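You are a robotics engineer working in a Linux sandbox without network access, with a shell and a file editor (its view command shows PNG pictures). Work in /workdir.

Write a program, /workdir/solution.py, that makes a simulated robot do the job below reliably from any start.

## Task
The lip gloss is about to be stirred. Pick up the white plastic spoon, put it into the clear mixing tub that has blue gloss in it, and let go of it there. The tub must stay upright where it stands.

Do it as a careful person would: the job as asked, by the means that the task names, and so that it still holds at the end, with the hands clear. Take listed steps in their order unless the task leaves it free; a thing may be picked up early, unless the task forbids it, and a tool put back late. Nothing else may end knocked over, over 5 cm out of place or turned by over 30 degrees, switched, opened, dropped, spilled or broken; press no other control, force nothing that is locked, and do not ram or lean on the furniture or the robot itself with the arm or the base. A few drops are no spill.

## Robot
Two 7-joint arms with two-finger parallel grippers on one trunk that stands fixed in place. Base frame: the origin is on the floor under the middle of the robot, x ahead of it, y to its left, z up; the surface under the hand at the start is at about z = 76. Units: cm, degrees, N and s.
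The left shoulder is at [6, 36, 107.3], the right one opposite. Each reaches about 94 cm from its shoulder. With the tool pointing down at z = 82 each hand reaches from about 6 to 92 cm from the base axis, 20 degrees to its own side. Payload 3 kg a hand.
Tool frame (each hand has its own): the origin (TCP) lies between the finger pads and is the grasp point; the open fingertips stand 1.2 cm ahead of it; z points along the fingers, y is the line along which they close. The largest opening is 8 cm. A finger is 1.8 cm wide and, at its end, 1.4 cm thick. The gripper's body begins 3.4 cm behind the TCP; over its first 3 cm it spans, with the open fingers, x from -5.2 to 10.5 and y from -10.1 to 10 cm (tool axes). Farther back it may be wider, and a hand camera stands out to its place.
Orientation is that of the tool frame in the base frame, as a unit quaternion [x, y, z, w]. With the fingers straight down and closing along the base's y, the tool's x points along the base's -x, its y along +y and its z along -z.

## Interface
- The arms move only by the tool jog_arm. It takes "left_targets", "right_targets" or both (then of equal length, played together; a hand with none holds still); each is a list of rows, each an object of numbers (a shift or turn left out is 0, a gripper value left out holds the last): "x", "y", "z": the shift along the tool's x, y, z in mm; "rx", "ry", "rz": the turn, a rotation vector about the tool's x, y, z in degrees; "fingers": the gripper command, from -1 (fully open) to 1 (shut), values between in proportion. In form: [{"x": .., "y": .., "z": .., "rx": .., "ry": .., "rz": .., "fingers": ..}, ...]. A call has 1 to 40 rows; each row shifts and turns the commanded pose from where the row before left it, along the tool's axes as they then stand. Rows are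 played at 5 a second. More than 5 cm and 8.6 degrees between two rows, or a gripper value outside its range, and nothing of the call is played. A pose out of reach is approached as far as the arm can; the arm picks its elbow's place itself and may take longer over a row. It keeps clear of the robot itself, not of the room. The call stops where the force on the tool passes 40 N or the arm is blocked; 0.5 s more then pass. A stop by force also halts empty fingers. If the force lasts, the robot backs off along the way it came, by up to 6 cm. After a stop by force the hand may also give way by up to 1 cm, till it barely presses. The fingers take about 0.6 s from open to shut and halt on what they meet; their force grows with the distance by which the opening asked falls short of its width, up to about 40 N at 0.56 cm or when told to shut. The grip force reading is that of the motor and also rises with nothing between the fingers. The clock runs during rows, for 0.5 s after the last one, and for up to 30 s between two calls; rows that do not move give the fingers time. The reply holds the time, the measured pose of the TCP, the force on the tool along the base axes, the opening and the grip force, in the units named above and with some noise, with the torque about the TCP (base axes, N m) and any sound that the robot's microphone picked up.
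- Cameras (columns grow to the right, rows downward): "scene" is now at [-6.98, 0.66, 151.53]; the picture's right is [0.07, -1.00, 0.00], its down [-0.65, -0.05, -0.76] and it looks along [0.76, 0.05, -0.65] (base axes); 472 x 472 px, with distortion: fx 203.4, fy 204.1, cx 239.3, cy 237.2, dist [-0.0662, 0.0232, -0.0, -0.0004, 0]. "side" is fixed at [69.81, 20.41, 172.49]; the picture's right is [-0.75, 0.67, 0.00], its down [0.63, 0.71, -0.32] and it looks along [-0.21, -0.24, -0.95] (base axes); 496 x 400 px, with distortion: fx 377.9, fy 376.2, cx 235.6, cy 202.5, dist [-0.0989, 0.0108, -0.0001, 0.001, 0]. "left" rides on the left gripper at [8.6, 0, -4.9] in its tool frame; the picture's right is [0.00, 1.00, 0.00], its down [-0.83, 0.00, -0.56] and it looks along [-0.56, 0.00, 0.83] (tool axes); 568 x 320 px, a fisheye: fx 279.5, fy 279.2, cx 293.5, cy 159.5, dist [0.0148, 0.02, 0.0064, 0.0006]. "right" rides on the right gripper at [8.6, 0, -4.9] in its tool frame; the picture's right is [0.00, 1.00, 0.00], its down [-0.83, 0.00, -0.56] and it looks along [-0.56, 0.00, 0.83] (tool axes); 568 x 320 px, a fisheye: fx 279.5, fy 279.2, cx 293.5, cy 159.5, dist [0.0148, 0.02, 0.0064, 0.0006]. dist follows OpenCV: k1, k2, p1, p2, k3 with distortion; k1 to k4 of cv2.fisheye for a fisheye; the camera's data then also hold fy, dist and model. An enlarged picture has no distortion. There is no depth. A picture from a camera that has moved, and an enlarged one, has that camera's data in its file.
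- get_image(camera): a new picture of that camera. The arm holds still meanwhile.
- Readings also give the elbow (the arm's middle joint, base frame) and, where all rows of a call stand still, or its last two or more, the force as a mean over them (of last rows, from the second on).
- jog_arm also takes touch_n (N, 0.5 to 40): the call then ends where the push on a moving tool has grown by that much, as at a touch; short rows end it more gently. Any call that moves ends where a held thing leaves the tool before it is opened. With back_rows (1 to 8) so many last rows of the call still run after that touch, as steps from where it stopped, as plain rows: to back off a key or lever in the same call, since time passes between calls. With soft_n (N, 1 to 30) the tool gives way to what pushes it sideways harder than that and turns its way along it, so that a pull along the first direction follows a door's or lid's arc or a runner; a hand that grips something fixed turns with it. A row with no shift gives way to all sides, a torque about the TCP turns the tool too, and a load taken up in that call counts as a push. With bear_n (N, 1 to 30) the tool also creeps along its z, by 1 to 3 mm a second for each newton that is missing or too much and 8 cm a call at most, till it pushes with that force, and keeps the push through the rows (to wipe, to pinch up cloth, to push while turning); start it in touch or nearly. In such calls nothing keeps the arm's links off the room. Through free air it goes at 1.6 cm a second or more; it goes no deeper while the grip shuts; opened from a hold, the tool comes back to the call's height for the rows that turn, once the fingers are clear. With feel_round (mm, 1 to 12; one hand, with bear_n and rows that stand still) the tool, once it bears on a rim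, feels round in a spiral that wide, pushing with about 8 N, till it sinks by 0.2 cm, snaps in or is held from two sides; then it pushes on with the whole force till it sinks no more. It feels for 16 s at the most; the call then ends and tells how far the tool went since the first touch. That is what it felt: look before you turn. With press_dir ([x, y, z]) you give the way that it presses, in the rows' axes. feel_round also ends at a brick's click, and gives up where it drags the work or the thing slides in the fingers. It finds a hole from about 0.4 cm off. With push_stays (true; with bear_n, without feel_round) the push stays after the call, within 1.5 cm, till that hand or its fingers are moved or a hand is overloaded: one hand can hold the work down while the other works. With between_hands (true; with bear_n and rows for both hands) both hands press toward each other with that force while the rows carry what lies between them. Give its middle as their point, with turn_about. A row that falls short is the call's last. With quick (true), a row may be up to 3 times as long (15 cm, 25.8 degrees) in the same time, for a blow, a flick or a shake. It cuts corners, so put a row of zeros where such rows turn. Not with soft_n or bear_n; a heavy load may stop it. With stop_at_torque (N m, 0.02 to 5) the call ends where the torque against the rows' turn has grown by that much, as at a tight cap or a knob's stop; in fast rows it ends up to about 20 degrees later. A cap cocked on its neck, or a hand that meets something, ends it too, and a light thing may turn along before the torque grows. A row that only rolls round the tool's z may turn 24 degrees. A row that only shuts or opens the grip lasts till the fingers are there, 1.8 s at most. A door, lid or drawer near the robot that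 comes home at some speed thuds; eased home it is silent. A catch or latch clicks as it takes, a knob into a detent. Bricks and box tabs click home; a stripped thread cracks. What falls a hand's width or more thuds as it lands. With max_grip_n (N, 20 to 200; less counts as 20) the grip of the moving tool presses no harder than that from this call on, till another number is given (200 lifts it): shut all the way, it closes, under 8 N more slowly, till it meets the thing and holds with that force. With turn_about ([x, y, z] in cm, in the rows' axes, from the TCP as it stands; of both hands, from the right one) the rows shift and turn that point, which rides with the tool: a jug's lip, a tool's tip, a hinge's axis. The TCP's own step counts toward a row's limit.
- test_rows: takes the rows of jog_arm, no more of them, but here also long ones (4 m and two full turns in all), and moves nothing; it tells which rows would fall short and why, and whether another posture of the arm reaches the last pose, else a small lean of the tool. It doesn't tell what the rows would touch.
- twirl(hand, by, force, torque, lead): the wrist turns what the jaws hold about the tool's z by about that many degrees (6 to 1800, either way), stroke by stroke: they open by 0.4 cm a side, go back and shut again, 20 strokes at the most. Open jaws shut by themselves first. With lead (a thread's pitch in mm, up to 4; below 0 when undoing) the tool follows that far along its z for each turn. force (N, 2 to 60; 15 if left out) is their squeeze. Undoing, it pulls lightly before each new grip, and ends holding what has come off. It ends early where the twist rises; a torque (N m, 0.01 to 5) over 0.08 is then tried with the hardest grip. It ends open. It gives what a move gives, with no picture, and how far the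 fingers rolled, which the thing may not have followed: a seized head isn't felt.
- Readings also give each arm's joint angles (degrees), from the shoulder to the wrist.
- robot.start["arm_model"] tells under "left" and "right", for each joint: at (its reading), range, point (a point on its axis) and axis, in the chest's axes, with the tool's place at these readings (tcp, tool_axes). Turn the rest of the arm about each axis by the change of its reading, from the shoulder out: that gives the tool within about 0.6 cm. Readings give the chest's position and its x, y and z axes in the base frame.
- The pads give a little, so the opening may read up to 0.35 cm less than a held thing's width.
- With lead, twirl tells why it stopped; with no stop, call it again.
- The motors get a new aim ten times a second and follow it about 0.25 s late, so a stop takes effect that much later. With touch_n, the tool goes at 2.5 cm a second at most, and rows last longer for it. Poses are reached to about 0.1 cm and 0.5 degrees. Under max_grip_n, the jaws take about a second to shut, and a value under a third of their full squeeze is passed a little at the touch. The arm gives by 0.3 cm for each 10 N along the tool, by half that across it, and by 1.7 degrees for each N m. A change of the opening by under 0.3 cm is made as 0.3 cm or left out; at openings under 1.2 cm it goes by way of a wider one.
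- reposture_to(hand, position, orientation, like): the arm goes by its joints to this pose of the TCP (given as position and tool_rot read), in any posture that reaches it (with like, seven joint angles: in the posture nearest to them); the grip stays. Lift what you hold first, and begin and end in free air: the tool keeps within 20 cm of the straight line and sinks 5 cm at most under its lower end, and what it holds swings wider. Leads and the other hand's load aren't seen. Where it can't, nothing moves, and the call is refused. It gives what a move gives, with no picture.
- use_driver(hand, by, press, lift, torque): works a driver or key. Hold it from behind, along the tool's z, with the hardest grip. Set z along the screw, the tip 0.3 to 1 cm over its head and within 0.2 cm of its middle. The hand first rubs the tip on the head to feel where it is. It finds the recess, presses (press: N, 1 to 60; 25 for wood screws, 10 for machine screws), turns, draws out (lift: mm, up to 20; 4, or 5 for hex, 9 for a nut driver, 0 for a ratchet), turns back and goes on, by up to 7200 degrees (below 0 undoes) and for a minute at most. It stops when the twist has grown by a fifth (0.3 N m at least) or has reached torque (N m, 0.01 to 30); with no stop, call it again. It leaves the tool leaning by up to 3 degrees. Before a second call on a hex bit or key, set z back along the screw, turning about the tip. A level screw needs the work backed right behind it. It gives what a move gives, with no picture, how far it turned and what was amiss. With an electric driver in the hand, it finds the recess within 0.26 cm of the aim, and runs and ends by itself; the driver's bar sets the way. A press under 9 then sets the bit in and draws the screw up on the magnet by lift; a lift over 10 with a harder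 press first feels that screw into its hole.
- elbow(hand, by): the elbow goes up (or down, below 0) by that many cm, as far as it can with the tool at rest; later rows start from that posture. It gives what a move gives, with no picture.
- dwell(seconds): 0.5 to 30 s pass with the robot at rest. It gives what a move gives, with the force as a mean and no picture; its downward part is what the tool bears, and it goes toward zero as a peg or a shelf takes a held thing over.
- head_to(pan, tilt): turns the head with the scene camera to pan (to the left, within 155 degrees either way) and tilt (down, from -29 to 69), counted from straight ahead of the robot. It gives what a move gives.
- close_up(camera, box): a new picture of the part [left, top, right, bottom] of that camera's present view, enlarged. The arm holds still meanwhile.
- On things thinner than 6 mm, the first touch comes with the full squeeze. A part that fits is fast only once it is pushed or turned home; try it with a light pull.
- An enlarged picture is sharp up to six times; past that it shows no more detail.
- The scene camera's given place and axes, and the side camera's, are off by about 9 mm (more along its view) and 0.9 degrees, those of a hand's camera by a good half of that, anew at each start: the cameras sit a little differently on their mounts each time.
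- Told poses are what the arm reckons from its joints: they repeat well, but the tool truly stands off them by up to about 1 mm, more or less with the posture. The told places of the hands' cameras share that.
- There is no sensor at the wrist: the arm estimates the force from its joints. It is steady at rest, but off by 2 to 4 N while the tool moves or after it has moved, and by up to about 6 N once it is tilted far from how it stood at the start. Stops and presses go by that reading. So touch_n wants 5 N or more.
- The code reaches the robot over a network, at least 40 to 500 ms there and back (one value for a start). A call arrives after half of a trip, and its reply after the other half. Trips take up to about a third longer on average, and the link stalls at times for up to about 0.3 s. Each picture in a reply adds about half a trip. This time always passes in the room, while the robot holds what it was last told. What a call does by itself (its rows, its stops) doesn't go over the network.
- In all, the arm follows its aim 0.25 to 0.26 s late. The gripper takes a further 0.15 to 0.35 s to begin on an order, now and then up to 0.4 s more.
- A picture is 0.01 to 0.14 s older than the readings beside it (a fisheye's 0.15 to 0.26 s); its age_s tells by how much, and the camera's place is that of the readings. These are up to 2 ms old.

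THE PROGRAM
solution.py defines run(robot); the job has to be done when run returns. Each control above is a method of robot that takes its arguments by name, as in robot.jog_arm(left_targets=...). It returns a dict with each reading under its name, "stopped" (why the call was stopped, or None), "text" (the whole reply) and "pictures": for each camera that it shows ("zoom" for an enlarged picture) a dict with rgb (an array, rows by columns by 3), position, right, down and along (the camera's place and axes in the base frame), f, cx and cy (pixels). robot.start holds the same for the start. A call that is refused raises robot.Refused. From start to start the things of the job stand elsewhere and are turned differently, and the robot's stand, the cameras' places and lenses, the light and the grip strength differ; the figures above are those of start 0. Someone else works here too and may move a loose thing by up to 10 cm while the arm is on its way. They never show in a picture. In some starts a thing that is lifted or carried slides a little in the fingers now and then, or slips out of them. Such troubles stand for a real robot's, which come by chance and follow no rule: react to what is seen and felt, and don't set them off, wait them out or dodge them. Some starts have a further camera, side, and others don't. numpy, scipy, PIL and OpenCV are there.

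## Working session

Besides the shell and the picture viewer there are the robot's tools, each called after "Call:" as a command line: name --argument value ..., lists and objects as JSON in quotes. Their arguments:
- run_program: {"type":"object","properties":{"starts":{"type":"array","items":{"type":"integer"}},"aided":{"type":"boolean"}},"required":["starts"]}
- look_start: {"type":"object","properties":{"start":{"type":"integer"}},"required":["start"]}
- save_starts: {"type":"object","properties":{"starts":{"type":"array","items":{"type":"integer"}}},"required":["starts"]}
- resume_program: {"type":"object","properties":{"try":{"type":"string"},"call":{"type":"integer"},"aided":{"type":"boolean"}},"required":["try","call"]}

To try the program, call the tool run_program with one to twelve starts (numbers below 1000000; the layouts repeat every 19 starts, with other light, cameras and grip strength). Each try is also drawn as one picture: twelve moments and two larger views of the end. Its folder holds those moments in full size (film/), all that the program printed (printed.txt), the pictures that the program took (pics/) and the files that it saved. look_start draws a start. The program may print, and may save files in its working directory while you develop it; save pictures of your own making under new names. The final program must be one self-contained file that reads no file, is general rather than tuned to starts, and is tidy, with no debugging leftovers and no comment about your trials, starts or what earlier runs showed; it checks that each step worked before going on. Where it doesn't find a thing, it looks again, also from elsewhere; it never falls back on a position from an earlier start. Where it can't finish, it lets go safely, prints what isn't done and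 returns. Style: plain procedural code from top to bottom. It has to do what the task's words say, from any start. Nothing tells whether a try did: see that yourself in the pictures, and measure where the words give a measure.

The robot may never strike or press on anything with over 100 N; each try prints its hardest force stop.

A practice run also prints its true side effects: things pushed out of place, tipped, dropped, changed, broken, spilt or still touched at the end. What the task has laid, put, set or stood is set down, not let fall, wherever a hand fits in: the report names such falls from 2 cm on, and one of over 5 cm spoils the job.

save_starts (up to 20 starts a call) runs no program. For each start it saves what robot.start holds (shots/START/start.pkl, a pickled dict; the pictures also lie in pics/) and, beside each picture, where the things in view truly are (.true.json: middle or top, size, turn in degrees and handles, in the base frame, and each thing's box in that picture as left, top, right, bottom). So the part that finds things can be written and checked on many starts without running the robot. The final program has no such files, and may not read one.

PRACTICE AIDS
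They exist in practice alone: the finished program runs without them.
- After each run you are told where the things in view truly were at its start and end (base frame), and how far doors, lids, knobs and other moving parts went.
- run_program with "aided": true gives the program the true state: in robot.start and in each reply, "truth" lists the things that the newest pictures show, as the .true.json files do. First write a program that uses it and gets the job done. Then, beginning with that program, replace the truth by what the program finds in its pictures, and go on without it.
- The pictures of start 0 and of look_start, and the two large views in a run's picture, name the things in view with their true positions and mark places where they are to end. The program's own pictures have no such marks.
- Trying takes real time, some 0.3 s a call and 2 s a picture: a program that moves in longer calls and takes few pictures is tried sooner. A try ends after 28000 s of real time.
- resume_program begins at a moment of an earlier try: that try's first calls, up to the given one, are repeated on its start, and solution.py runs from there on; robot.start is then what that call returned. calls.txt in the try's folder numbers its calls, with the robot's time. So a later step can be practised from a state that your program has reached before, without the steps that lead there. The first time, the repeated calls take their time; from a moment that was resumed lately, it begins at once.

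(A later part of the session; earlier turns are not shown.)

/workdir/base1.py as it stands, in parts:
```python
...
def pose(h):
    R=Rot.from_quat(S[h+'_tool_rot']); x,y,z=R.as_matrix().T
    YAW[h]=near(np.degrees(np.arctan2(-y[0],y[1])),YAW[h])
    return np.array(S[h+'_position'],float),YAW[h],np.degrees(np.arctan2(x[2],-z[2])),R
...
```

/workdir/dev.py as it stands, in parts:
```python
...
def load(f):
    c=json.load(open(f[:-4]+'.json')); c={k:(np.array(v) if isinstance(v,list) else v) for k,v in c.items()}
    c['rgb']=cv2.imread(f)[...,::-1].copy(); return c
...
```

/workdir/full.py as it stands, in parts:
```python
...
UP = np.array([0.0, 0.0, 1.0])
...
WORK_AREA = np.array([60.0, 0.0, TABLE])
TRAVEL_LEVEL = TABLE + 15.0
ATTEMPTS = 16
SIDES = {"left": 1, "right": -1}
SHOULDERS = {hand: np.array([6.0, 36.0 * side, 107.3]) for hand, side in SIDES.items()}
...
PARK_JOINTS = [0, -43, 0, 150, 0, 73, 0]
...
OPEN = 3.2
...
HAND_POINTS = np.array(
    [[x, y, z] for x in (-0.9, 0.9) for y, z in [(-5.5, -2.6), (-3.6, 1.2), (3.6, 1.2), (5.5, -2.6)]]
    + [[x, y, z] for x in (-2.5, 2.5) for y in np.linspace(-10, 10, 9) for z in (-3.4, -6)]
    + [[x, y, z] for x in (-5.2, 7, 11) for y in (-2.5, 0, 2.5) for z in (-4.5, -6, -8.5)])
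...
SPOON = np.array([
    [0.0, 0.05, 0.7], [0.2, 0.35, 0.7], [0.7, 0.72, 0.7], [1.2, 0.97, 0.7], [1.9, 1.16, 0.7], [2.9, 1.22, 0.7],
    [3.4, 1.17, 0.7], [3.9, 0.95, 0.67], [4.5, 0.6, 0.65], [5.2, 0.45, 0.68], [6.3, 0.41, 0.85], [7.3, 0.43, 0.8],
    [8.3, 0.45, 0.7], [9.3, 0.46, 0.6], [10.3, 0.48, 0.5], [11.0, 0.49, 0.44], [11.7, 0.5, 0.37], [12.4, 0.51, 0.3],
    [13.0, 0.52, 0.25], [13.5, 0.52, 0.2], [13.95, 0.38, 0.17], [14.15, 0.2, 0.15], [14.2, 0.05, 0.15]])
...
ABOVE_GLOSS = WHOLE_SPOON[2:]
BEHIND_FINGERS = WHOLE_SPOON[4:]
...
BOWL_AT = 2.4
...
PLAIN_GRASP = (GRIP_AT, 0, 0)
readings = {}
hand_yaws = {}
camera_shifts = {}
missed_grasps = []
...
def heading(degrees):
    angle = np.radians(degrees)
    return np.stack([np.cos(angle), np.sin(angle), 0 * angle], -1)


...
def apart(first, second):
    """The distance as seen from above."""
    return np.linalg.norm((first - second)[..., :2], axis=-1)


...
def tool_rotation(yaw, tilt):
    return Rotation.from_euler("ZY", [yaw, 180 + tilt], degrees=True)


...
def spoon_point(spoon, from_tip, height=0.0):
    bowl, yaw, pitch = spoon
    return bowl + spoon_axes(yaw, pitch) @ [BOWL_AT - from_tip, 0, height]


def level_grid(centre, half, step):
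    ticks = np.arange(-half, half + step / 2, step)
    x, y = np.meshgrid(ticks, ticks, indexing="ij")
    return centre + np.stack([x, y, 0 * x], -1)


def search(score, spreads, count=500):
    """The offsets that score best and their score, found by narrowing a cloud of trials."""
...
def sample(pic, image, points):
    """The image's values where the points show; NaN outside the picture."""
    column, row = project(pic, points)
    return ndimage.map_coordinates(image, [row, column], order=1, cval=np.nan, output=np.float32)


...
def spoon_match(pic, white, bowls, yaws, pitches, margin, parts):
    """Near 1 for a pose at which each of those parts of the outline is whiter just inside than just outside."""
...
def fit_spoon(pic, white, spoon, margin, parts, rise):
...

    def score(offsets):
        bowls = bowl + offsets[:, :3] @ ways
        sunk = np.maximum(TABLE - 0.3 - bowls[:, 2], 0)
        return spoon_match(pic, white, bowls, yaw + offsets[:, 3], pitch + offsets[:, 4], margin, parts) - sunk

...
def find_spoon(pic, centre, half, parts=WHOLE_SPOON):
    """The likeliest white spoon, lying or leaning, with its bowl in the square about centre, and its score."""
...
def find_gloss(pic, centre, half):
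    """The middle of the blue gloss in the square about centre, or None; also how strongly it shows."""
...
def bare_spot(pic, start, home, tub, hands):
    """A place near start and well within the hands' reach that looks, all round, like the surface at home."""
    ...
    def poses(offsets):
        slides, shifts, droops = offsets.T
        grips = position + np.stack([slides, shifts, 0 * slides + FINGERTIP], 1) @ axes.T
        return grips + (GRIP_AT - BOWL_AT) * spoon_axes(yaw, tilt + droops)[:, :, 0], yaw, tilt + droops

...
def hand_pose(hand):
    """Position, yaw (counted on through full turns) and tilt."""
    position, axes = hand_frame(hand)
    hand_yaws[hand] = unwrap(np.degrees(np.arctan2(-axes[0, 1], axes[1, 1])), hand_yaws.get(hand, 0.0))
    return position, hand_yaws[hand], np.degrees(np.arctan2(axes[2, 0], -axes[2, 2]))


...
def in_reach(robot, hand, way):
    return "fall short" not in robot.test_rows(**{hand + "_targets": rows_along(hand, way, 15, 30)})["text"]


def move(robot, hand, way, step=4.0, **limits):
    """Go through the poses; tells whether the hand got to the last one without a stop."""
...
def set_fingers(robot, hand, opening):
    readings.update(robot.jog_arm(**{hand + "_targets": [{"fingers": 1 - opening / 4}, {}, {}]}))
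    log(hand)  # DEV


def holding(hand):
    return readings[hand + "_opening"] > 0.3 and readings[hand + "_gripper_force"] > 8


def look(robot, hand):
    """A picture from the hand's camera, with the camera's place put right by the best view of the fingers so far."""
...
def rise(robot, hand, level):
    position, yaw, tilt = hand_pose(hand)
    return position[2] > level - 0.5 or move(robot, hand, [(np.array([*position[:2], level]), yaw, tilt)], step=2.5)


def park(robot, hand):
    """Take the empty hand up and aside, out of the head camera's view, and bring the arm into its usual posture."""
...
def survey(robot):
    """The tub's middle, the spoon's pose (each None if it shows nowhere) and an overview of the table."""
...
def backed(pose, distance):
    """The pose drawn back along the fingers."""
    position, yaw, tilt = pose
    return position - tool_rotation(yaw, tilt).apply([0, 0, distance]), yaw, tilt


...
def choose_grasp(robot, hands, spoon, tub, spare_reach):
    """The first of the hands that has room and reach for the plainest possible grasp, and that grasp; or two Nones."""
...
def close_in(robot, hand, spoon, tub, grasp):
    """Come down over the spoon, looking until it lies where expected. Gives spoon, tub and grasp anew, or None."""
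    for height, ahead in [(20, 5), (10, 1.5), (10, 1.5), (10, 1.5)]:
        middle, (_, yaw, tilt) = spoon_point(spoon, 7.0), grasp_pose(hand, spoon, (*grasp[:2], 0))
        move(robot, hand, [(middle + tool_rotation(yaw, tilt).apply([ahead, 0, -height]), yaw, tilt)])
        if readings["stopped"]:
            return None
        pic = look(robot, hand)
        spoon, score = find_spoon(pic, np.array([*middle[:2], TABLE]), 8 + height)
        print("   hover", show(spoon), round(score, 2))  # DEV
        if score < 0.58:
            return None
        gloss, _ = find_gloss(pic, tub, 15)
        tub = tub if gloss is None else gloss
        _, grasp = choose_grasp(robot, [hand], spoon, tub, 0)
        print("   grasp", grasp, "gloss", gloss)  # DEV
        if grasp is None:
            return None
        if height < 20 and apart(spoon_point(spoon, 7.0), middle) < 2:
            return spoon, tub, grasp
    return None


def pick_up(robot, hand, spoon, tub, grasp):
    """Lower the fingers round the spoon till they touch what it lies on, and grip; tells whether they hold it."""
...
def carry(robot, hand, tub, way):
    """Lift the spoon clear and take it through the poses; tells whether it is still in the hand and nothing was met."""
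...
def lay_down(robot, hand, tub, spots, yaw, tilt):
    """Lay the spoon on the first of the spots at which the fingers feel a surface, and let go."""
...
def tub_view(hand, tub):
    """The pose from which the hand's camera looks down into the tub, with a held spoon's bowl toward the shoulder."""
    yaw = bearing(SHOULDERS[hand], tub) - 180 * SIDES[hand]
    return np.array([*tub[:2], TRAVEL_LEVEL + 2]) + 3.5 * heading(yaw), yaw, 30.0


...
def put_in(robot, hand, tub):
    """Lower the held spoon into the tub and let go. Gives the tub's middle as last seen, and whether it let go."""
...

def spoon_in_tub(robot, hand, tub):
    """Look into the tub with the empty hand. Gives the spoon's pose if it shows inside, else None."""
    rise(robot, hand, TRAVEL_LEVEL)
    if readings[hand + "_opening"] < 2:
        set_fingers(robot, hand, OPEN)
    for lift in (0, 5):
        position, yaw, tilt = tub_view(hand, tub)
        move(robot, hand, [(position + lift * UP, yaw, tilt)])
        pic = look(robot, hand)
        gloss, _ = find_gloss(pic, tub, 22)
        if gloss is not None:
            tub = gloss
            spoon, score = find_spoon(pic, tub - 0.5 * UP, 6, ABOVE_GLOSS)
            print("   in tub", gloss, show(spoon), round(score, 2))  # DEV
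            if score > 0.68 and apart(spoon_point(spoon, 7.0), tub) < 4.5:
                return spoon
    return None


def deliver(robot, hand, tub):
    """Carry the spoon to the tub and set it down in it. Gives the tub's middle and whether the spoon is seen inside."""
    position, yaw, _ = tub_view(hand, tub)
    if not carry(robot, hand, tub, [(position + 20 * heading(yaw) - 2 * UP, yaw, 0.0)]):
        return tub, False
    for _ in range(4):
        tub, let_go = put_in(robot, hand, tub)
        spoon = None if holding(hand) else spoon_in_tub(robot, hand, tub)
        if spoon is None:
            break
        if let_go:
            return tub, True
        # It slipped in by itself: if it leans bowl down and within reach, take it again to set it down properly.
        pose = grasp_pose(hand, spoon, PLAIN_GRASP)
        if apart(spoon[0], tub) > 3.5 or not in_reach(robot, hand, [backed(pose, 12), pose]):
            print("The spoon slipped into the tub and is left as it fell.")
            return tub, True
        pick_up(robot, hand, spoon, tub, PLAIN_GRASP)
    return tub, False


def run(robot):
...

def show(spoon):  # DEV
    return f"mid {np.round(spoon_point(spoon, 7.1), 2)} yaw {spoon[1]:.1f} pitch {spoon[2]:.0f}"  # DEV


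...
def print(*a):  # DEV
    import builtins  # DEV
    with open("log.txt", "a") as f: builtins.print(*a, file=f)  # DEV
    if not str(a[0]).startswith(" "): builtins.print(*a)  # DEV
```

```bash
cd /workdir && cp full.py full_v2.py && python3 - <<'E'
import re
s=open('full.py').read()
a=s.index('def spoon_in_tub(')
b=s.index('def show(spoon)')
new='''def spoon_in_tub(robot, hand, tub):
    """Look into the tub with the empty hand; tells whether the spoon shows inside."""
    rise(robot, hand, TRAVEL_LEVEL)
    if readings[hand + "_opening"] < 2:
        set_fingers(robot, hand, OPEN)
    for lift in (0, 5):
        position, yaw, tilt = tub_view(hand, tub)
        move(robot, hand, [(position + lift * UP, yaw, tilt)])
        pic = look(robot, hand)
        gloss, _ = find_gloss(pic, tub, 22)
        if gloss is not None:
            tub = gloss
            spoon, score = find_spoon(pic, tub - 0.5 * UP, 6, ABOVE_GLOSS)
            print("   in tub", gloss, show(spoon), round(score, 2))  # DEV
            if score > 0.68 and apart(spoon_middle(spoon), tub) < 4.5:
                return True
    return False


def deliver(robot, hand, tub):
    """Carry the spoon to the tub and set it down in it. Gives the tub's middle and whether the spoon is seen inside."""
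    position, yaw, _ = tub_view(hand, tub)
    if not carry(robot, hand, tub, [(position + 20 * heading(yaw) - 2 * UP, yaw, 0.0)]):
        return tub, False
    tub, let_go = put_in(robot, hand, tub)
    inside = not holding(hand) and spoon_in_tub(robot, hand, tub)
    if inside and not let_go:
        print("The spoon slipped out of the fingers into the tub.")
    return tub, inside


def run(robot):
    readings.update(robot.start)
    hand_yaws.clear()
    missed_grasps.clear()
    camera_shifts.update({hand: (np.zeros(3), 0.5) for hand in SIDES})
    home, trouble = None, "the spoon could not be brought there"

    for _ in range(ATTEMPTS):
        for hand in SIDES:
            park(robot, hand)
        tub, spoon, overview = survey(robot)
        if tub is None:
            trouble = "the tub with the blue gloss was not found"
            break
        hands = sorted(SIDES, key=lambda hand: apart(SHOULDERS[hand], tub))
        placer = hands[0]
        if spoon is None or apart(spoon_middle(spoon), tub) < 9:
            if spoon_in_tub(robot, placer, tub):
                trouble = None
                break
            park(robot, placer)
        if spoon is None:
            trouble = "the white spoon was not found"
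            break

        # The hand nearer to the tub takes the spoon if it can; otherwise the other one brings it within its reach.
        hand, grasp = choose_grasp(robot, hands, spoon, tub, 3)
        if hand is None:
            trouble = "neither hand can get at the spoon"
            break
        near_view = close_in(robot, hand, spoon, tub, grasp)
        if near_view is None:
            continue
        spoon, tub, grasp = near_view
        if not pick_up(robot, hand, spoon, tub, grasp):
            missed_grasps.append(grasp)
            continue
        missed_grasps.clear()
        home = spoon_middle(spoon) if home is None else home

        if hand == placer and grasp == PLAIN_GRASP and spoon[2] == 0:
            tub, inside = deliver(robot, hand, tub)
            if inside:
                trouble = None
                break
        if holding(hand):
            spot = bare_spot(overview, hand_pose(hand)[0], home, tub, {hand, placer})
            print("   spot", spot)  # DEV
            lay_down(robot, hand, tub, [spot, home], 0.0, grasp[2])

    for hand in SIDES:
        park(robot, hand)
    print(f"Not done: the spoon is not in the tub; {trouble}." if trouble else "Done: the spoon is in the tub.")


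'''
s=s[:a]+new+s[b:]
s=s.replace('spoon_point(spoon, 7.0)','spoon_middle(spoon)')
s=s.replace('''def level_grid(''','''def spoon_middle(spoon):
    return spoon_point(spoon, 7.0)


def level_grid(''',1)
open('full.py','w').write(s)
E
cat > mk.sh <<'E'
python3 - <<'P'
s=''.join(l for l in open('/workdir/full.py') if '# DEV' not in l).rstrip()+'\n'
open('/workdir/solution.py','w').write(s)
P
E
sh mk.sh; python3 -m pyflakes solution.py 2>&1 | head; awk 'length>125{print FILENAME": "FNR": "length}' solution.py; wc -l solution.py
python3 - <<'E'
import json,glob
for i in range(19):
    f=sorted(glob.glob(f'/workdir/shots/{i}/pics/*scene*.true.json'))[0]
    T=json.load(open(f))
    T=T if isinstance(T,list) else T.get('things',T)
    print(i,[(t['name'][:14],t.get('centre') or t.get('middle')) for t in T if 'spoon' in t['name'] or 'tub' in t['name']])
E
```

```text
python3.13: No module named pyflakes
solution.py: 34: 127
solution.py: 234: 128
solution.py: 339: 127
solution.py: 378: 126
664 solution.py
0 [('plastic spoon', [50.7, -24.6, 76.2]), ('mixing tub', [76.0, 20.0, 79.9])]
1 [('plastic spoon', [50.1, -20.1, 76.2]), ('mixing tub', [71.0, 25.0, 79.9])]
2 [('plastic spoon', [50.5, -18.9, 76.2]), ('mixing tub', [81.0, 20.0, 79.9])]
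3 [('plastic spoon', [51.2, 4.1, 76.2]), ('mixing tub', [81.0, 15.0, 79.9])]
4 [('plastic spoon', [36.1, 6.0, 76.2]), ('mixing tub', [71.0, 20.0, 79.9]), ('tube filler', [95.0, -28.0, 89.8])]
5 [('plastic spoon', [58.5, -32.3, 76.2]), ('mixing tub', [86.0, 10.0, 79.9])]
6 [('plastic spoon', [57.9, 21.6, 76.2]), ('mixing tub', [81.0, 25.0, 79.9])]
7 [('plastic spoon', [42.3, -20.2, 76.2]), ('mixing tub', [76.0, 15.0, 79.9])]
8 [('plastic spoon', [37.3, 12.2, 76.2]), ('mixing tub', [71.0, 15.0, 79.9]), ('tube filler', [95.0, -33.0, 89.8])]
9 [('plastic spoon', [55.8, -7.9, 76.2]), ('mixing tub', [76.0, 10.0, 79.9])]
10 [('plastic spoon', [63.6, -9.1, 76.2]), ('mixing tub', [81.0, 10.0, 79.9])]
11 [('plastic spoon', [38.4, -5.9, 76.2]), ('mixing tub', [71.0, 10.0, 79.9])]
12 [('plastic spoon', [52.2, -6.6, 76.2]), ('mixing tub', [81.0, 15.0, 79.9])]
13 [('plastic spoon', [39.7, -11.8, 76.2]), ('mixing tub', [71.0, 10.0, 79.9])]
14 [('plastic spoon', [63.3, -35.6, 76.2]), ('mixing tub', [86.0, 10.0, 79.9])]
15 [('plastic spoon', [65.1, -28.7, 76.2]), ('mixing tub', [81.0, 10.0, 79.9])]
16 [('plastic spoon', [53.6, -15.8, 76.2]), ('mixing tub', [76.0, 10.0, 79.9])]
17 [('plastic spoon', [53.6, 7.6, 76.2]), ('mixing tub', [76.0, 25.0, 79.9])]
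18 [('plastic spoon', [51.5, -39.6, 76.2]), ('mixing tub', [81.0, 5.0, 79.9])]
```

```bash
cd /workdir && awk 'length>120 && !/# DEV/{print FNR": "$0}' full.py
```

```text
34: HELD_OUTLINE = np.array([[6.5, 0.65, 1.0], [1.3, 0.65, 1.0], [0.9, 0.6, 1.15], [0.9, 2, 1.15], [0.9, 2.1, -0.3], [0.9, 5, -3]])
183:     inside, outside = [sample(pic, white, bowls[..., None, None, :] + ((points - [BOWL_AT, 0, 0]) * both_sides) @ to_base)
234:         inside, outside = [sample(pic, blue, middles[:, None] + (radii + shift)[:, None] * rays) for shift in (-margin, margin)]
286:     best, value = search(lambda offsets: spoon_match(pic, white, *poses(offsets), 0.06, BEHIND_FINGERS), [1, 0.07, 12], 3000)
342:     return not readings["stopped"] and np.linalg.norm(goal - position) < 0.6 and np.hypot(goal_yaw - yaw, goal_tilt - tilt) < 4
383:             readings.update(robot.reposture_to(hand=hand, position=goal.tolist(), orientation=[0, 1, 0, 0], like=PARK_JOINTS))
423:             found, score = max((find_spoon(pic, WORK_AREA - [8, 0, 0], half) for pic in pics), key=lambda found: found[1])
447:     points = np.array([backed(pose, distance)[0] + tool_rotation(*pose[1:]).apply(HAND_POINTS) for distance in range(9)])
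558:         if in_reach(robot, hand, [(position + 8.5 * UP - heading(yaw), yaw, tilt), (position - heading(yaw), yaw, tilt)]):
```

```bash
cd /workdir && python3 - <<'E'
s=open('full.py').read()
def rep(a,b):
    global s
    assert s.count(a)==1,a
    s=s.replace(a,b)
rep('''HELD_OUTLINE = np.array([[6.5, 0.65, 1.0], [1.3, 0.65, 1.0], [0.9, 0.6, 1.15], [0.9, 2, 1.15], [0.9, 2.1, -0.3], [0.9, 5, -3]])''',
'''HELD_OUTLINE = np.array([
    [6.5, 0.65, 1.0], [1.3, 0.65, 1.0], [0.9, 0.6, 1.15], [0.9, 2, 1.15], [0.9, 2.1, -0.3], [0.9, 5, -3]])''')
rep('''    inside, outside = [sample(pic, white, bowls[..., None, None, :] + ((points - [BOWL_AT, 0, 0]) * both_sides) @ to_base)
                       for points in (SPOON - margin * outward, SPOON + margin * outward)]''',
'''    outline = SPOON - [BOWL_AT, 0, 0]
    inside, outside = [sample(pic, white, bowls[..., None, None, :] + (points * both_sides) @ to_base)
                       for points in (outline - margin * outward, outline + margin * outward)]''')
rep('''        inside, outside = [sample(pic, blue, middles[:, None] + (radii + shift)[:, None] * rays) for shift in (-margin, margin)]''',
'''        inside, outside = [sample(pic, blue, middles[:, None] + (radii + shift)[:, None] * rays)
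                           for shift in (-margin, margin)]''')
rep('''    best, value = search(lambda offsets: spoon_match(pic, white, *poses(offsets), 0.06, BEHIND_FINGERS), [1, 0.07, 12], 3000)''',
'''    def score(offsets):
        return spoon_match(pic, white, *poses(offsets), 0.06, BEHIND_FINGERS)

    best, value = search(score, [1, 0.07, 12], 3000)''')
rep('''    return not readings["stopped"] and np.linalg.norm(goal - position) < 0.6 and np.hypot(goal_yaw - yaw, goal_tilt - tilt) < 4''',
'''    arrived = np.linalg.norm(goal - position) < 0.6 and np.hypot(goal_yaw - yaw, goal_tilt - tilt) < 4
    return arrived and not readings["stopped"]''')
rep('''            readings.update(robot.reposture_to(hand=hand, position=goal.tolist(), orientation=[0, 1, 0, 0], like=PARK_JOINTS))''',
'''            readings.update(robot.reposture_to(hand=hand, position=goal.tolist(), orientation=[0, 1, 0, 0],
                                               like=PARK_JOINTS))''')
rep('''            found, score = max((find_spoon(pic, WORK_AREA - [8, 0, 0], half) for pic in pics), key=lambda found: found[1])''',
'''            fits = [find_spoon(pic, WORK_AREA - [8, 0, 0], half) for pic in pics]
            found, score = max(fits, key=lambda fit: fit[1])''')
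rep('''    points = np.array([backed(pose, distance)[0] + tool_rotation(*pose[1:]).apply(HAND_POINTS) for distance in range(9)])''',
'''    outline = tool_rotation(*pose[1:]).apply(HAND_POINTS)
    points = np.array([backed(pose, distance)[0] + outline for distance in range(9)])''')
rep('''        if in_reach(robot, hand, [(position + 8.5 * UP - heading(yaw), yaw, tilt), (position - heading(yaw), yaw, tilt)]):''',
'''        farther = position - heading(yaw)
        if in_reach(robot, hand, [(farther + 8.5 * UP, yaw, tilt), (farther, yaw, tilt)]):''')
open('full.py','w').write(s)
E
sh mk.sh; python3 -c "import solution"; awk 'length>120' solution.py; grep -n "DEV\|log(\|show(" solution.py
```

```text
145:    return np.log(cv2.GaussianBlur(pic["rgb"].astype(np.float32), (0, 0), 0.8) + 6)
```

Call:
run_program --starts '[2000,2001,2002,2003,2004,2005,2006,2007,2008,2009]'

```text
start 2000: the program ran to its end; ended at 101 s after 63 calls; force stops 0; side effects: none; picture: runs/017_start2000/film.png
truly, at the start (base frame, cm): plastic spoon middle [58.5, -32.3, 76.2], turned -76.0 degrees; mixing tub middle [86.0, 10.0, 79.9], turned -76.0 degrees
truly, at the end (base frame, cm): plastic spoon middle [88.2, 9.3, 80.3], turned 162.0 degrees; mixing tub middle [86.0, 10.0, 79.9], turned -76.0 degrees
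truly, parts that move: red pouch zip turns from 0 (shut) to 70 (open) degrees: -0 at the start, -0 to -0 on the way, -0 at the end; purple pouch zip turns from 0 (shut) to 70 (open) degrees: -0 at the start, -0 to -0 on the way, -0 at the end; blue pouch zip turns from 0 (shut) to 70 (open) degrees: -0 at the start, -0 to -0 on the way, -0 at the end; kitchen scale tare button slides from 0 (shut) to 2 (open) mm: -0 at the start, -0 to -0 on the way, -0 at the end
Done: the spoon is in the tub.

start 2001: the program ran to its end; ended at 140 s after 81 calls; force stops 0; side effects: none; picture: runs/017_start2001/film.png
truly, at the start (base frame, cm): plastic spoon middle [57.9, 21.6, 76.2], turned 98.0 degrees; mixing tub middle [81.0, 25.0, 79.9], turned -76.0 degrees; kitchen scale tare button middle [72.4, 60.5, 77.9], slid to -0.0 (shut 0.0, open 0.2)
truly, at the end (base frame, cm): plastic spoon middle [83.2, 24.7, 80.3], turned 172.0 degrees; mixing tub middle [81.0, 25.0, 79.9], turned -76.0 degrees; alcohol spray trigger middle [71.9, -63.5, 94.0], turned to -0.0 degrees (shut 0.0, open 20.0)
truly, parts that move: kitchen scale tare button slides from 0 (shut) to 2 (open) mm: -0 at the start, -0 to -0 on the way, -0 at the end; alcohol spray trigger turns from 0 (shut) to 20 (open) degrees: -0 at the start, -0 to -0 on the way, -0 at the end; blue pouch zip turns from 0 (shut) to 70 (open) degrees: -0 at the start, -0 to -0 on the way, -0 at the end; red pouch zip turns from 0 (shut) to 70 (open) degrees: -0 at the start, -0 to -0 on the way, -0 at the end
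Done: the spoon is in the tub.

start 2002: the program ran to its end; ended at 62 s after 39 calls; force stops 0; side effects: none; picture: runs/017_start2002/film.png
truly, at the start (base frame, cm): plastic spoon middle [42.3, -20.2, 76.2], turned 113.0 degrees; mixing tub middle [76.0, 15.0, 79.9], turned -76.0 degrees; blue pouch zip middle [76.7, 4.2, 76.8], turned to -0.0 degrees (shut 0.0, open 70.0); pigment pouch middle [71.1, -28.1, 76.3], turned -86.0 degrees; work towel middle [82.8, 10.0, 76.3], its own corners [[63.8, 40.1, 76.3], [63.8, -19.9, 76.3], [101.9, -20.0, 76.3], [101.8, 40.0, 76.3]], 100% lying open; pigment pouch middle [73.9, 1.1, 76.8], turned -42.0 degrees; pigment pouch middle [70.8, -38.8, 76.3], turned -93.0 degrees; kitchen scale tare button middle [67.4, 50.5, 77.9], slid to -0.0 (shut 0.0, open 0.2); red pouch zip middle [75.3, -27.8, 76.3], turned to -0.0 degrees (shut 0.0, open 70.0); purple pouch zip middle [75.0, -39.0, 76.3], turned to -0.0 degrees (shut 0.0, open 70.0); filler lever middle [93.9, -40.1, 97.9], turned to -0.0 degrees (shut 0.0, open 50.0)
truly, at the end (base frame, cm): plastic spoon middle [78.9, 14.4, 80.5], turned 163.0 degrees; mixing tub middle [76.0, 14.9, 79.9], turned -76.0 degrees
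truly, parts that move: blue pouch zip turns from 0 (shut) to 70 (open) degrees: -0 at the start, -0 to -0 on the way, -0 at the end; kitchen scale tare button slides from 0 (shut) to 2 (open) mm: -0 at the start, -0 to -0 on the way, -0 at the end; red pouch zip turns from 0 (shut) to 70 (open) degrees: -0 at the start, -0 to -0 on the way, -0 at the end; purple pouch zip turns from 0 (shut) to 70 (open) degrees: -0 at the start, -0 to -0 on the way, -0 at the end; filler lever turns from 0 (shut) to 50 (open) degrees: -0 at the start, -0 to -0 on the way, -0 at the end
Done: the spoon is in the tub.

start 2003: the program ran to its end; ended at 149 s after 82 calls; force stops 0; side effects: none; picture: runs/017_start2003/film.png
truly, at the start (base frame, cm): plastic spoon middle [37.3, 12.2, 76.2], turned -85.0 degrees; mixing tub middle [71.0, 15.0, 79.9], turned -76.0 degrees; pigment pouch middle [68.9, 1.1, 76.8], turned -42.0 degrees; kitchen scale tare button middle [62.4, 50.5, 77.9], slid to -0.0 (shut 0.0, open 0.2); blue pouch zip middle [71.7, 4.2, 76.8], turned to -0.0 degrees (shut 0.0, open 70.0); pigment pouch middle [66.1, -28.1, 76.3], turned -86.0 degrees
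truly, at the end (base frame, cm): plastic spoon middle [73.6, 14.1, 80.5], turned 162.0 degrees; mixing tub middle [71.0, 15.0, 79.9], turned -76.0 degrees; kitchen scale tare button middle [62.4, 50.5, 77.9], slid to -0.0 (shut 0.0, open 0.2); alcohol spray trigger middle [61.9, -73.5, 94.0], turned to -0.0 degrees (shut 0.0, open 20.0)
truly, parts that move: kitchen scale tare button slides from 0 (shut) to 2 (open) mm: -0 at the start, -0 to -0 on the way, -0 at the end; blue pouch zip turns from 0 (shut) to 70 (open) degrees: -0 at the start, -0 to -0 on the way, -0 at the end; alcohol spray trigger turns from 0 (shut) to 20 (open) degrees: -0 at the start, -0 to -0 on the way, -0 at the end
Done: the spoon is in the tub.

start 2004: the program ran to its end; ended at 58 s after 37 calls; force stops 0; side effects: none; picture: runs/017_start2004/film.png
truly, at the start (base frame, cm): plastic spoon middle [55.8, -7.9, 76.2], turned -81.0 degrees; mixing tub middle [76.0, 10.0, 79.9], turned -76.0 degrees; pigment pouch middle [71.1, -33.1, 76.3], turned -86.0 degrees; red pouch zip middle [75.3, -32.8, 76.3], turned to -0.0 degrees (shut 0.0, open 70.0); pigment pouch middle [70.8, -43.8, 76.3], turned -93.0 degrees; purple pouch zip middle [75.0, -44.0, 76.3], turned to -0.0 degrees (shut 0.0, open 70.0); filler lever middle [93.9, -45.1, 97.9], turned to -0.0 degrees (shut 0.0, open 50.0); kitchen scale tare button middle [67.4, 45.5, 77.9], slid to -0.0 (shut 0.0, open 0.2); pigment pouch middle [73.9, -3.9, 76.8], turned -42.0 degrees
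truly, at the end (base frame, cm): plastic spoon middle [78.8, 9.1, 80.5], turned 160.0 degrees; mixing tub middle [76.0, 10.0, 79.9], turned -76.0 degrees
truly, parts that move: red pouch zip turns from 0 (shut) to 70 (open) degrees: -0 at the start, -0 to -0 on the way, -0 at the end; purple pouch zip turns from 0 (shut) to 70 (open) degrees: -0 at the start, -0 to -0 on the way, -0 at the end; filler lever turns from 0 (shut) to 50 (open) degrees: -0 at the start, -0 to -0 on the way, -0 at the end; kitchen scale tare button slides from 0 (shut) to 2 (open) mm: -0 at the start, -0 to -0 on the way, -0 at the end; blue pouch zip turns from 0 (shut) to 70 (open) degrees: -0 at the start, -0 to -0 on the way, -0 at the end
Done: the spoon is in the tub.

start 2005: the program ran to its end; ended at 69 s after 37 calls; force stops 0; side effects: none; picture: runs/017_start2005/film.png
truly, at the start (base frame, cm): plastic spoon middle [63.6, -9.1, 76.2], turned -118.0 degrees; mixing tub middle [81.0, 10.0, 79.9], turned -76.0 degrees; pigment pouch middle [76.1, -33.1, 76.3], turned -86.0 degrees; kitchen scale tare button middle [72.4, 45.5, 77.9], slid to -0.0 (shut 0.0, open 0.2); red pouch zip middle [80.2, -32.8, 76.3], turned to -0.0 degrees (shut 0.0, open 70.0); pigment pouch middle [75.8, -43.8, 76.3], turned -93.0 degrees; purple pouch zip middle [80.0, -44.0, 76.3], turned to -0.0 degrees (shut 0.0, open 70.0); blue pouch zip middle [81.7, -0.9, 76.8], turned to -0.0 degrees (shut 0.0, open 70.0); work towel middle [87.8, 5.0, 76.3], its own corners [[68.8, 35.1, 76.3], [68.8, -24.9, 76.3], [106.9, -25.0, 76.3], [106.8, 35.0, 76.3]], 100% lying open; pigment pouch middle [78.9, -4.0, 76.8], turned -42.0 degrees; kitchen scale middle [81.0,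 51.0, 76.9], turned -90.0 degrees; filler lever middle [98.9, -45.1, 97.9], turned to -0.0 degrees (shut 0.0, open 50.0)
truly, at the end (base frame, cm): plastic spoon middle [83.3, 9.0, 80.4], turned 160.0 degrees; mixing tub middle [81.0, 10.0, 79.9], turned -77.0 degrees
truly, parts that move: kitchen scale tare button slides from 0 (shut) to 2 (open) mm: -0 at the start, -0 to -0 on the way, -0 at the end; red pouch zip turns from 0 (shut) to 70 (open) degrees: -0 at the start, -0 to -0 on the way, -0 at the end; purple pouch zip turns from 0 (shut) to 70 (open) degrees: -0 at the start, -0 to -0 on the way, -0 at the end; blue pouch zip turns from 0 (shut) to 70 (open) degrees: -0 at the start, -0 to -0 on the way, -0 at the end; filler lever turns from 0 (shut) to 50 (open) degrees: -0 at the start, -0 to -0 on the way, -0 at the end
Done: the spoon is in the tub.

start 2006: the program ran to its end; ended at 73 s after 38 calls; force stops 0; side effects: none; picture: runs/017_start2006/film.png
truly, at the start (base frame, cm): plastic spoon middle [38.4, -5.9, 76.2], turned -74.0 degrees; mixing tub middle [71.0, 10.0, 79.9], turned -76.0 degrees; pigment pouch middle [66.1, -33.1, 76.3], turned -86.0 degrees; pigment pouch middle [68.9, -4.0, 76.8], turned -42.0 degrees; kitchen scale tare button middle [62.4, 45.5, 77.9], slid to -0.0 (shut 0.0, open 0.2); red pouch zip middle [70.2, -32.8, 76.3], turned to -0.0 degrees (shut 0.0, open 70.0); blue pouch zip middle [71.7, -0.9, 76.8], turned to -0.0 degrees (shut 0.0, open 70.0); pigment pouch middle [65.8, -43.8, 76.3], turned -93.0 degrees; filler lever middle [88.9, -45.1, 97.9], turned to -0.0 degrees (shut 0.0, open 50.0); work towel middle [77.8, 5.0, 76.3], its own corners [[58.8, 35.1,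 76.3], [58.8, -24.9, 76.3], [96.9, -25.0, 76.3], [96.8, 35.0, 76.3]], 100% lying open; purple pouch zip middle [70.0, -44.0, 76.3], turned to -0.0 degrees (shut 0.0, open 70.0); foil pouch middle [84.5, -5.7, 77.6], turned -12.0 degrees; kitchen scale middle [71.0, 51.0, 76.9], turned -90.0 degrees
truly, at the end (base frame, cm): plastic spoon middle [73.7, 9.0, 80.5], turned 159.0 degrees; mixing tub middle [71.0, 10.0, 79.9], turned -76.0 degrees; kitchen scale tare button middle [62.4, 45.5, 77.9], slid to -0.0 (shut 0.0, open 0.2); pigment pouch middle [65.8, -43.8, 76.3], turned -93.0 degrees
truly, parts that move: kitchen scale tare button slides from 0 (shut) to 2 (open) mm: -0 at the start, -0 to -0 on the way, -0 at the end; red pouch zip turns from 0 (shut) to 70 (open) degrees: -0 at the start, -0 to -0 on the way, -0 at the end; blue pouch zip turns from 0 (shut) to 70 (open) degrees: -0 at the start, -0 to -0 on the way, -0 at the end; filler lever turns from 0 (shut) to 50 (open) degrees: -0 at the start, -0 to -0 on the way, -0 at the end; purple pouch zip turns from 0 (shut) to 70 (open) degrees: -0 at the start, -0 to -0 on the way, -0 at the end
Done: the spoon is in the tub.

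start 2007: the program ran to its end; ended at 99 s after 61 calls; force stops 0; side effects: none; picture: runs/017_start2007/film.png
truly, at the start (base frame, cm): plastic spoon middle [52.2, -6.6, 76.2], turned 11.0 degrees; mixing tub middle [81.0, 15.0, 79.9], turned -76.0 degrees; pigment pouch middle [76.1, -28.1, 76.3], turned -86.0 degrees; red pouch zip middle [80.2, -27.8, 76.3], turned to -0.0 degrees (shut 0.0, open 70.0); pigment pouch middle [75.8, -38.8, 76.3], turned -93.0 degrees; kitchen scale tare button middle [72.4, 50.5, 77.9], slid to -0.0 (shut 0.0, open 0.2); purple pouch zip middle [80.0, -39.0, 76.3], turned to -0.0 degrees (shut 0.0, open 70.0); pigment pouch middle [78.9, 1.0, 76.8], turned -42.0 degrees; filler lever middle [98.9, -40.1, 97.9], turned to -0.0 degrees (shut 0.0, open 50.0)
truly, at the end (base frame, cm): plastic spoon middle [83.8, 14.2, 80.5], turned 163.0 degrees; mixing tub middle [80.9, 15.0, 79.9], turned -76.0 degrees
truly, parts that move: red pouch zip turns from 0 (shut) to 70 (open) degrees: -0 at the start, -0 to -0 on the way, -0 at the end; kitchen scale tare button slides from 0 (shut) to 2 (open) mm: -0 at the start, -0 to -0 on the way, -0 at the end; purple pouch zip turns from 0 (shut) to 70 (open) degrees: -0 at the start, -0 to -0 on the way, -0 at the end; filler lever turns from 0 (shut) to 50 (open) degrees: -0 at the start, -0 to -0 on the way, -0 at the end; blue pouch zip turns from 0 (shut) to 70 (open) degrees: -0 at the start, -0 to -0 on the way, -0 at the end
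Done: the spoon is in the tub.

start 2008: the program ran to its end; ended at 62 s after 39 calls; force stops 0; side effects: none; picture: runs/017_start2008/film.png
truly, at the start (base frame, cm): plastic spoon middle [39.7, -11.8, 76.2], turned 121.0 degrees; mixing tub middle [71.0, 10.0, 79.9], turned -76.0 degrees; pigment pouch middle [66.1, -33.1, 76.3], turned -86.0 degrees; pigment pouch middle [68.9, -4.0, 76.8], turned -42.0 degrees; red pouch zip middle [70.2, -32.8, 76.3], turned to -0.0 degrees (shut 0.0, open 70.0); kitchen scale tare button middle [62.4, 45.5, 77.9], slid to -0.0 (shut 0.0, open 0.2); blue pouch zip middle [71.7, -0.9, 76.8], turned to -0.0 degrees (shut 0.0, open 70.0); filler lever middle [88.9, -45.1, 97.9], turned to -0.0 degrees (shut 0.0, open 50.0); work towel middle [77.8, 5.0, 76.3], its own corners [[58.8, 35.1, 76.3], [58.8, -24.9, 76.3], [96.9, -25.0, 76.3], [96.8, 35.0, 76.3]], 100% lying open; pigment pouch middle [65.8, -43.8, 76.3], turned -93.0 degrees; foil pouch middle [84.5, -5.7, 77.6], turned -12.0 degrees; purple pouch zip middle [70.0, -44.0, 76.3], turned to -0.0 degrees (shut 0.0, open 70.0)
truly, at the end (base frame, cm): plastic spoon middle [73.6, 9.1, 80.4], turned 159.0 degrees; mixing tub middle [71.0, 10.0, 79.9], turned -76.0 degrees; kitchen scale tare button middle [62.4, 45.5, 77.9], slid to -0.0 (shut 0.0, open 0.2); pigment pouch middle [65.8, -43.8, 76.3], turned -93.0 degrees
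truly, parts that move: red pouch zip turns from 0 (shut) to 70 (open) degrees: -0 at the start, -0 to -0 on the way, -0 at the end; kitchen scale tare button slides from 0 (shut) to 2 (open) mm: -0 at the start, -0 to -0 on the way, -0 at the end; blue pouch zip turns from 0 (shut) to 70 (open) degrees: -0 at the start, -0 to -0 on the way, -0 at the end; filler lever turns from 0 (shut) to 50 (open) degrees: -0 at the start, -0 to -0 on the way, -0 at the end; purple pouch zip turns from 0 (shut) to 70 (open) degrees: -0 at the start, -0 to -0 on the way, -0 at the end
Done: the spoon is in the tub.

start 2009: the program ran to its end; ended at 102 s after 64 calls; force stops 0; side effects: none; picture: runs/017_start2009/film.png
truly, at the start (base frame, cm): plastic spoon middle [63.3, -35.6, 76.2], turned 82.0 degrees; mixing tub middle [86.0, 10.0, 79.9], turned -76.0 degrees; kitchen scale tare button middle [77.4, 45.5, 77.9], slid to -0.0 (shut 0.0, open 0.2)
truly, at the end (base frame, cm): plastic spoon middle [88.7, 9.0, 80.5], turned 162.0 degrees; mixing tub middle [86.0, 10.0, 79.9], turned -76.0 degrees
truly, parts that move: kitchen scale tare button slides from 0 (shut) to 2 (open) mm: -0 at the start, -0 to -0 on the way, -0 at the end; purple pouch zip turns from 0 (shut) to 70 (open) degrees: -0 at the start, -0 to -0 on the way, -0 at the end; red pouch zip turns from 0 (shut) to 70 (open) degrees: -0 at the start, -0 to -0 on the way, -0 at the end; filler lever turns from 0 (shut) to 50 (open) degrees: -0 at the start, -0 to -0 on the way, -0 at the end; alcohol spray trigger turns from 0 (shut) to 20 (open) degrees: -0 at the start, -0 to -0 on the way, -0 at the end; blue pouch zip turns from 0 (shut) to 70 (open) degrees: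 -0 at the start, -0 to -0 on the way, -0 at the end
Done: the spoon is in the tub.
```

View /workdir/runs/017_start2001/film.png

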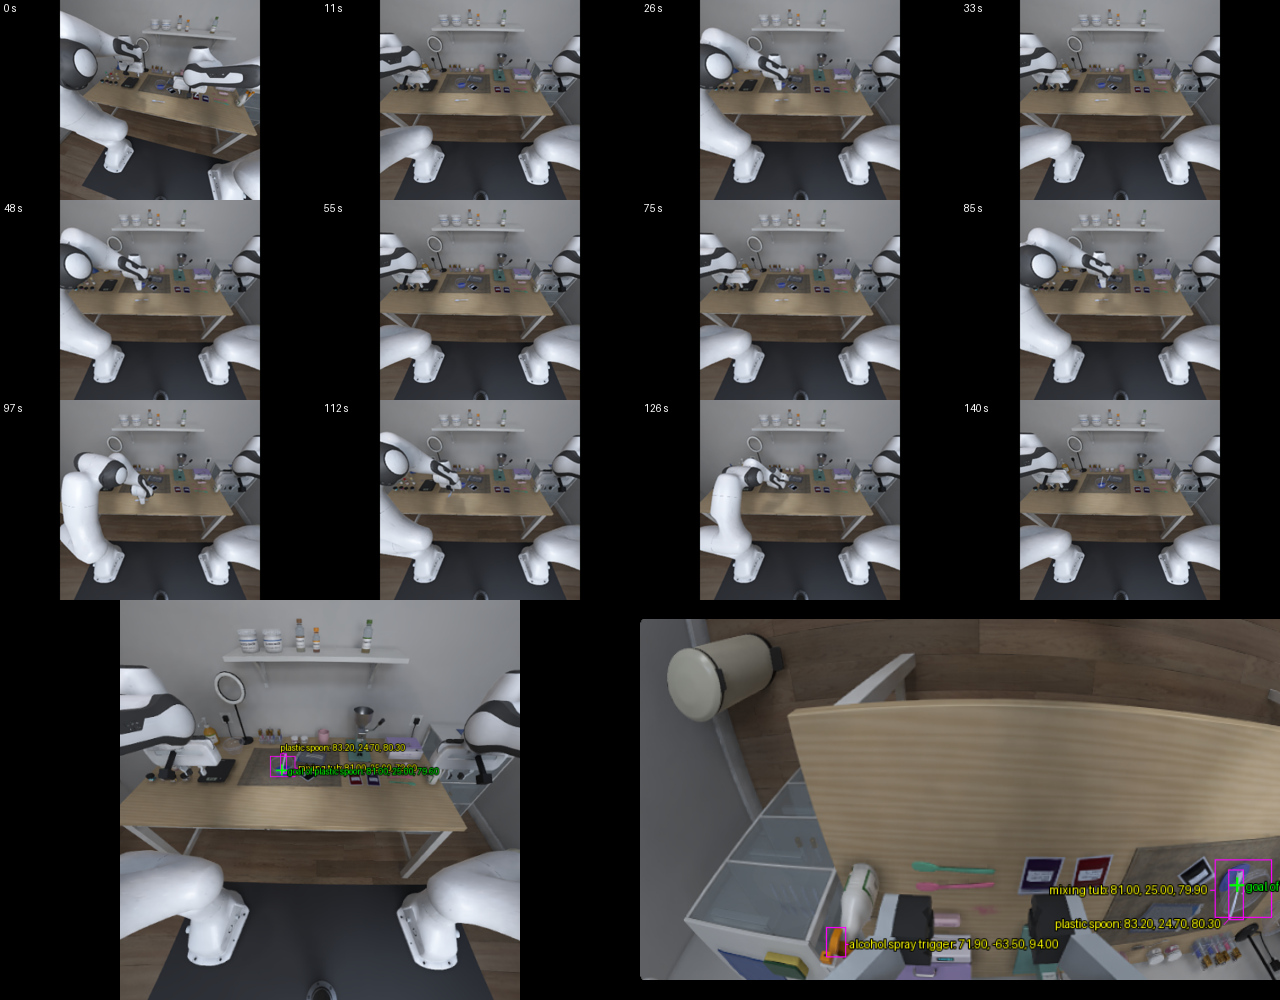

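```bash
cd /workdir && ls runs/017_start2001 runs/017_start2001/film; cat runs/017_start2001/calls.txt | cut -c1-200 | head -90
```

```text
runs/017_start2001:
calls.txt
film
film.png
pics
printed.txt
solution.py

runs/017_start2001/film:
00_0s.png
01_11s.png
02_26s.png
03_33s.png
04_48s.png
05_55s.png
06_75s.png
07_85s.png
08_97s.png
09_112s.png
10_126s.png
11_140s.png
1 1.9 s jog_arm
2 3.9 s jog_arm
3 7.1 s jog_arm
4 9.1 s jog_arm
5 10.6 s head_to
6 11.0 s get_image
7 11.4 s close_up
8 11.9 s close_up
9 12.4 s close_up
10 15.6 s test_rows
11 19.6 s jog_arm
12 20.0 s get_image
13 21.4 s test_rows
14 23.1 s jog_arm
15 23.4 s get_image
16 26.3 s jog_arm
17 30.2 s jog_arm
18 31.6 s jog_arm
19 32.9 s head_to
20 33.2 s get_image
21 33.7 s close_up
22 34.2 s close_up
23 34.8 s close_up
24 38.0 s test_rows
25 41.6 s jog_arm
26 42.0 s get_image
27 43.4 s test_rows
28 45.1 s jog_arm
29 45.4 s get_image
30 48.2 s jog_arm
31 52.0 s jog_arm
32 53.5 s jog_arm
33 54.8 s head_to
34 55.1 s get_image
35 55.6 s close_up
36 56.0 s close_up
37 56.5 s close_up
38 59.6 s test_rows
39 63.2 s jog_arm
40 63.6 s get_image
41 65.1 s test_rows
42 66.7 s jog_arm
43 67.1 s get_image
44 69.9 s jog_arm
45 73.8 s jog_arm
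46 75.3 s jog_arm
47 76.7 s head_to
48 77.0 s get_image
49 77.5 s close_up
50 78.0 s close_up
51 78.4 s close_up
52 81.8 s test_rows
53 85.4 s jog_arm
54 85.7 s get_image
55 87.2 s test_rows
56 88.8 s jog_arm
57 89.2 s get_image
58 90.7 s test_rows
59 92.7 s jog_arm
60 97.1 s jog_arm
61 98.3 s jog_arm
62 100.1 s jog_arm
63 105.0 s jog_arm
64 109.9 s jog_arm
65 111.7 s jog_arm
66 114.4 s jog_arm
67 114.7 s get_image
68 115.5 s test_rows
69 117.4 s jog_arm
70 117.7 s get_image
71 118.4 s test_rows
72 123.3 s jog_arm
73 123.6 s get_image
74 125.6 s jog_arm
75 127.4 s jog_arm
76 128.9 s jog_arm
77 129.2 s get_image
78 131.2 s jog_arm
79 136.2 s jog_arm
80 138.4 s jog_arm
81 140.1 s jog_arm
```

```bash
cd /workdir && ls runs/017_start2001/pics | tr '\n' ' '; cat dev.py; cat tile.py
```

```text
000_left.json 000_left.png 000_right.json 000_right.png 000_scene.json 000_scene.png 000_side.json 000_side.png 007_scene.json 007_scene.png 008_zoom.json 008_zoom.png 009_zoom.json 009_zoom.png 010_zoom.json 010_zoom.png 014_left.json 014_left.png 017_left.json 017_left.png 024_scene.json 024_scene.png 025_zoom.json 025_zoom.png 026_zoom.json 026_zoom.png 027_zoom.json 027_zoom.png 031_left.json 031_left.png 034_left.json 034_left.png 041_scene.json 041_scene.png 042_zoom.json 042_zoom.png 043_zoom.json 043_zoom.png 044_zoom.json 044_zoom.png 048_left.json 048_left.png 051_left.json 051_left.png 058_scene.json 058_scene.png 059_zoom.json 059_zoom.png 060_zoom.json 060_zoom.png 061_zoom.json 061_zoom.png 065_left.json 065_left.png 068_left.json 068_left.png 082_left.json 082_left.png 085_left.json 085_left.png 089_left.json 089_left.png 094_left.json 094_left.png import json,cv2,numpy as np,pickle,glob
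from lib0 import proj
def load(f):
    c=json.load(open(f[:-4]+'.json')); c={k:(np.array(v) if isinstance(v,list) else v) for k,v in c.items()}
    c['rgb']=cv2.imread(f)[...,::-1].copy(); return c
def plane(c,o,a,b,ha,hb,ppc):
    i,j=np.meshgrid(np.arange(-ha*ppc,ha*ppc)/ppc,np.arange(-hb*ppc,hb*ppc)/ppc)
    P=np.array(o)+i[...,None]*np.array(a)+j[...,None]*np.array(b)
    uv=proj(c,P.reshape(-1,3)).reshape(*i.shape,2).astype(np.float32)
    im=cv2.remap(c['rgb'],uv[...,0],uv[...,1],cv2.INTER_CUBIC)[...,::-1].copy()
    g=im.copy()
    for k in range(0,im.shape[1],ppc): g[:,k]=(0,255,255) if k==ha*ppc else (0,0,0) if (k//ppc-ha)%5 else (0,0,255)
    for k in range(0,im.shape[0],ppc): g[k]=(0,255,255) if k==hb*ppc else (0,0,0) if (k//ppc-hb)%5 else (0,0,255)
    return cv2.addWeighted(im,.7,g,.3,0)
def u(d): return np.array([np.cos(np.radians(d)),np.sin(np.radians(d)),0])
import sys,cv2,numpy as np
out,n=sys.argv[1],int(sys.argv[2]); ims=[]
for f in sys.argv[3:]:
    a=cv2.imread(f); cv2.putText(a,'/'.join(f.split('/')[-3::2])[:-4],(4,14),0,0.45,(0,255,255),1); ims.append(a)
rows=[]
for k in range(0,len(ims),n):
    r=ims[k:k+n]; h=max(a.shape[0] for a in r)
    rows.append(np.hstack([np.pad(a,((0,h-a.shape[0]),(0,2),(0,0))) for a in r]))
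w=max(r.shape[1] for r in rows)
cv2.imwrite(out,np.vstack([np.pad(r,((0,2),(0,w-r.shape[1]),(0,0))) for r in rows]))
```

```bash
cd /workdir && P=runs/017_start2001/pics; python3 tile.py v/b1.png 2 $P/014_left.png $P/017_left.png $P/034_left.png $P/051_left.png $P/065_left.png $P/068_left.png; cat $P/017_left.json
```

```text
{"position": [59.33, 11.35, 91.39], "right": [-0.9911, -0.1325, 0.001], "down": [-0.1089, 0.8184, 0.5642], "along": [-0.0757, 0.559, -0.8257], "f": 279.5, "cx": 293.5, "cy": 159.5, "fy": 279.2, "dist": [0.0148, 0.02, 0.0064, 0.0006], "model": "fisheye", "age_s": 0.227}
```

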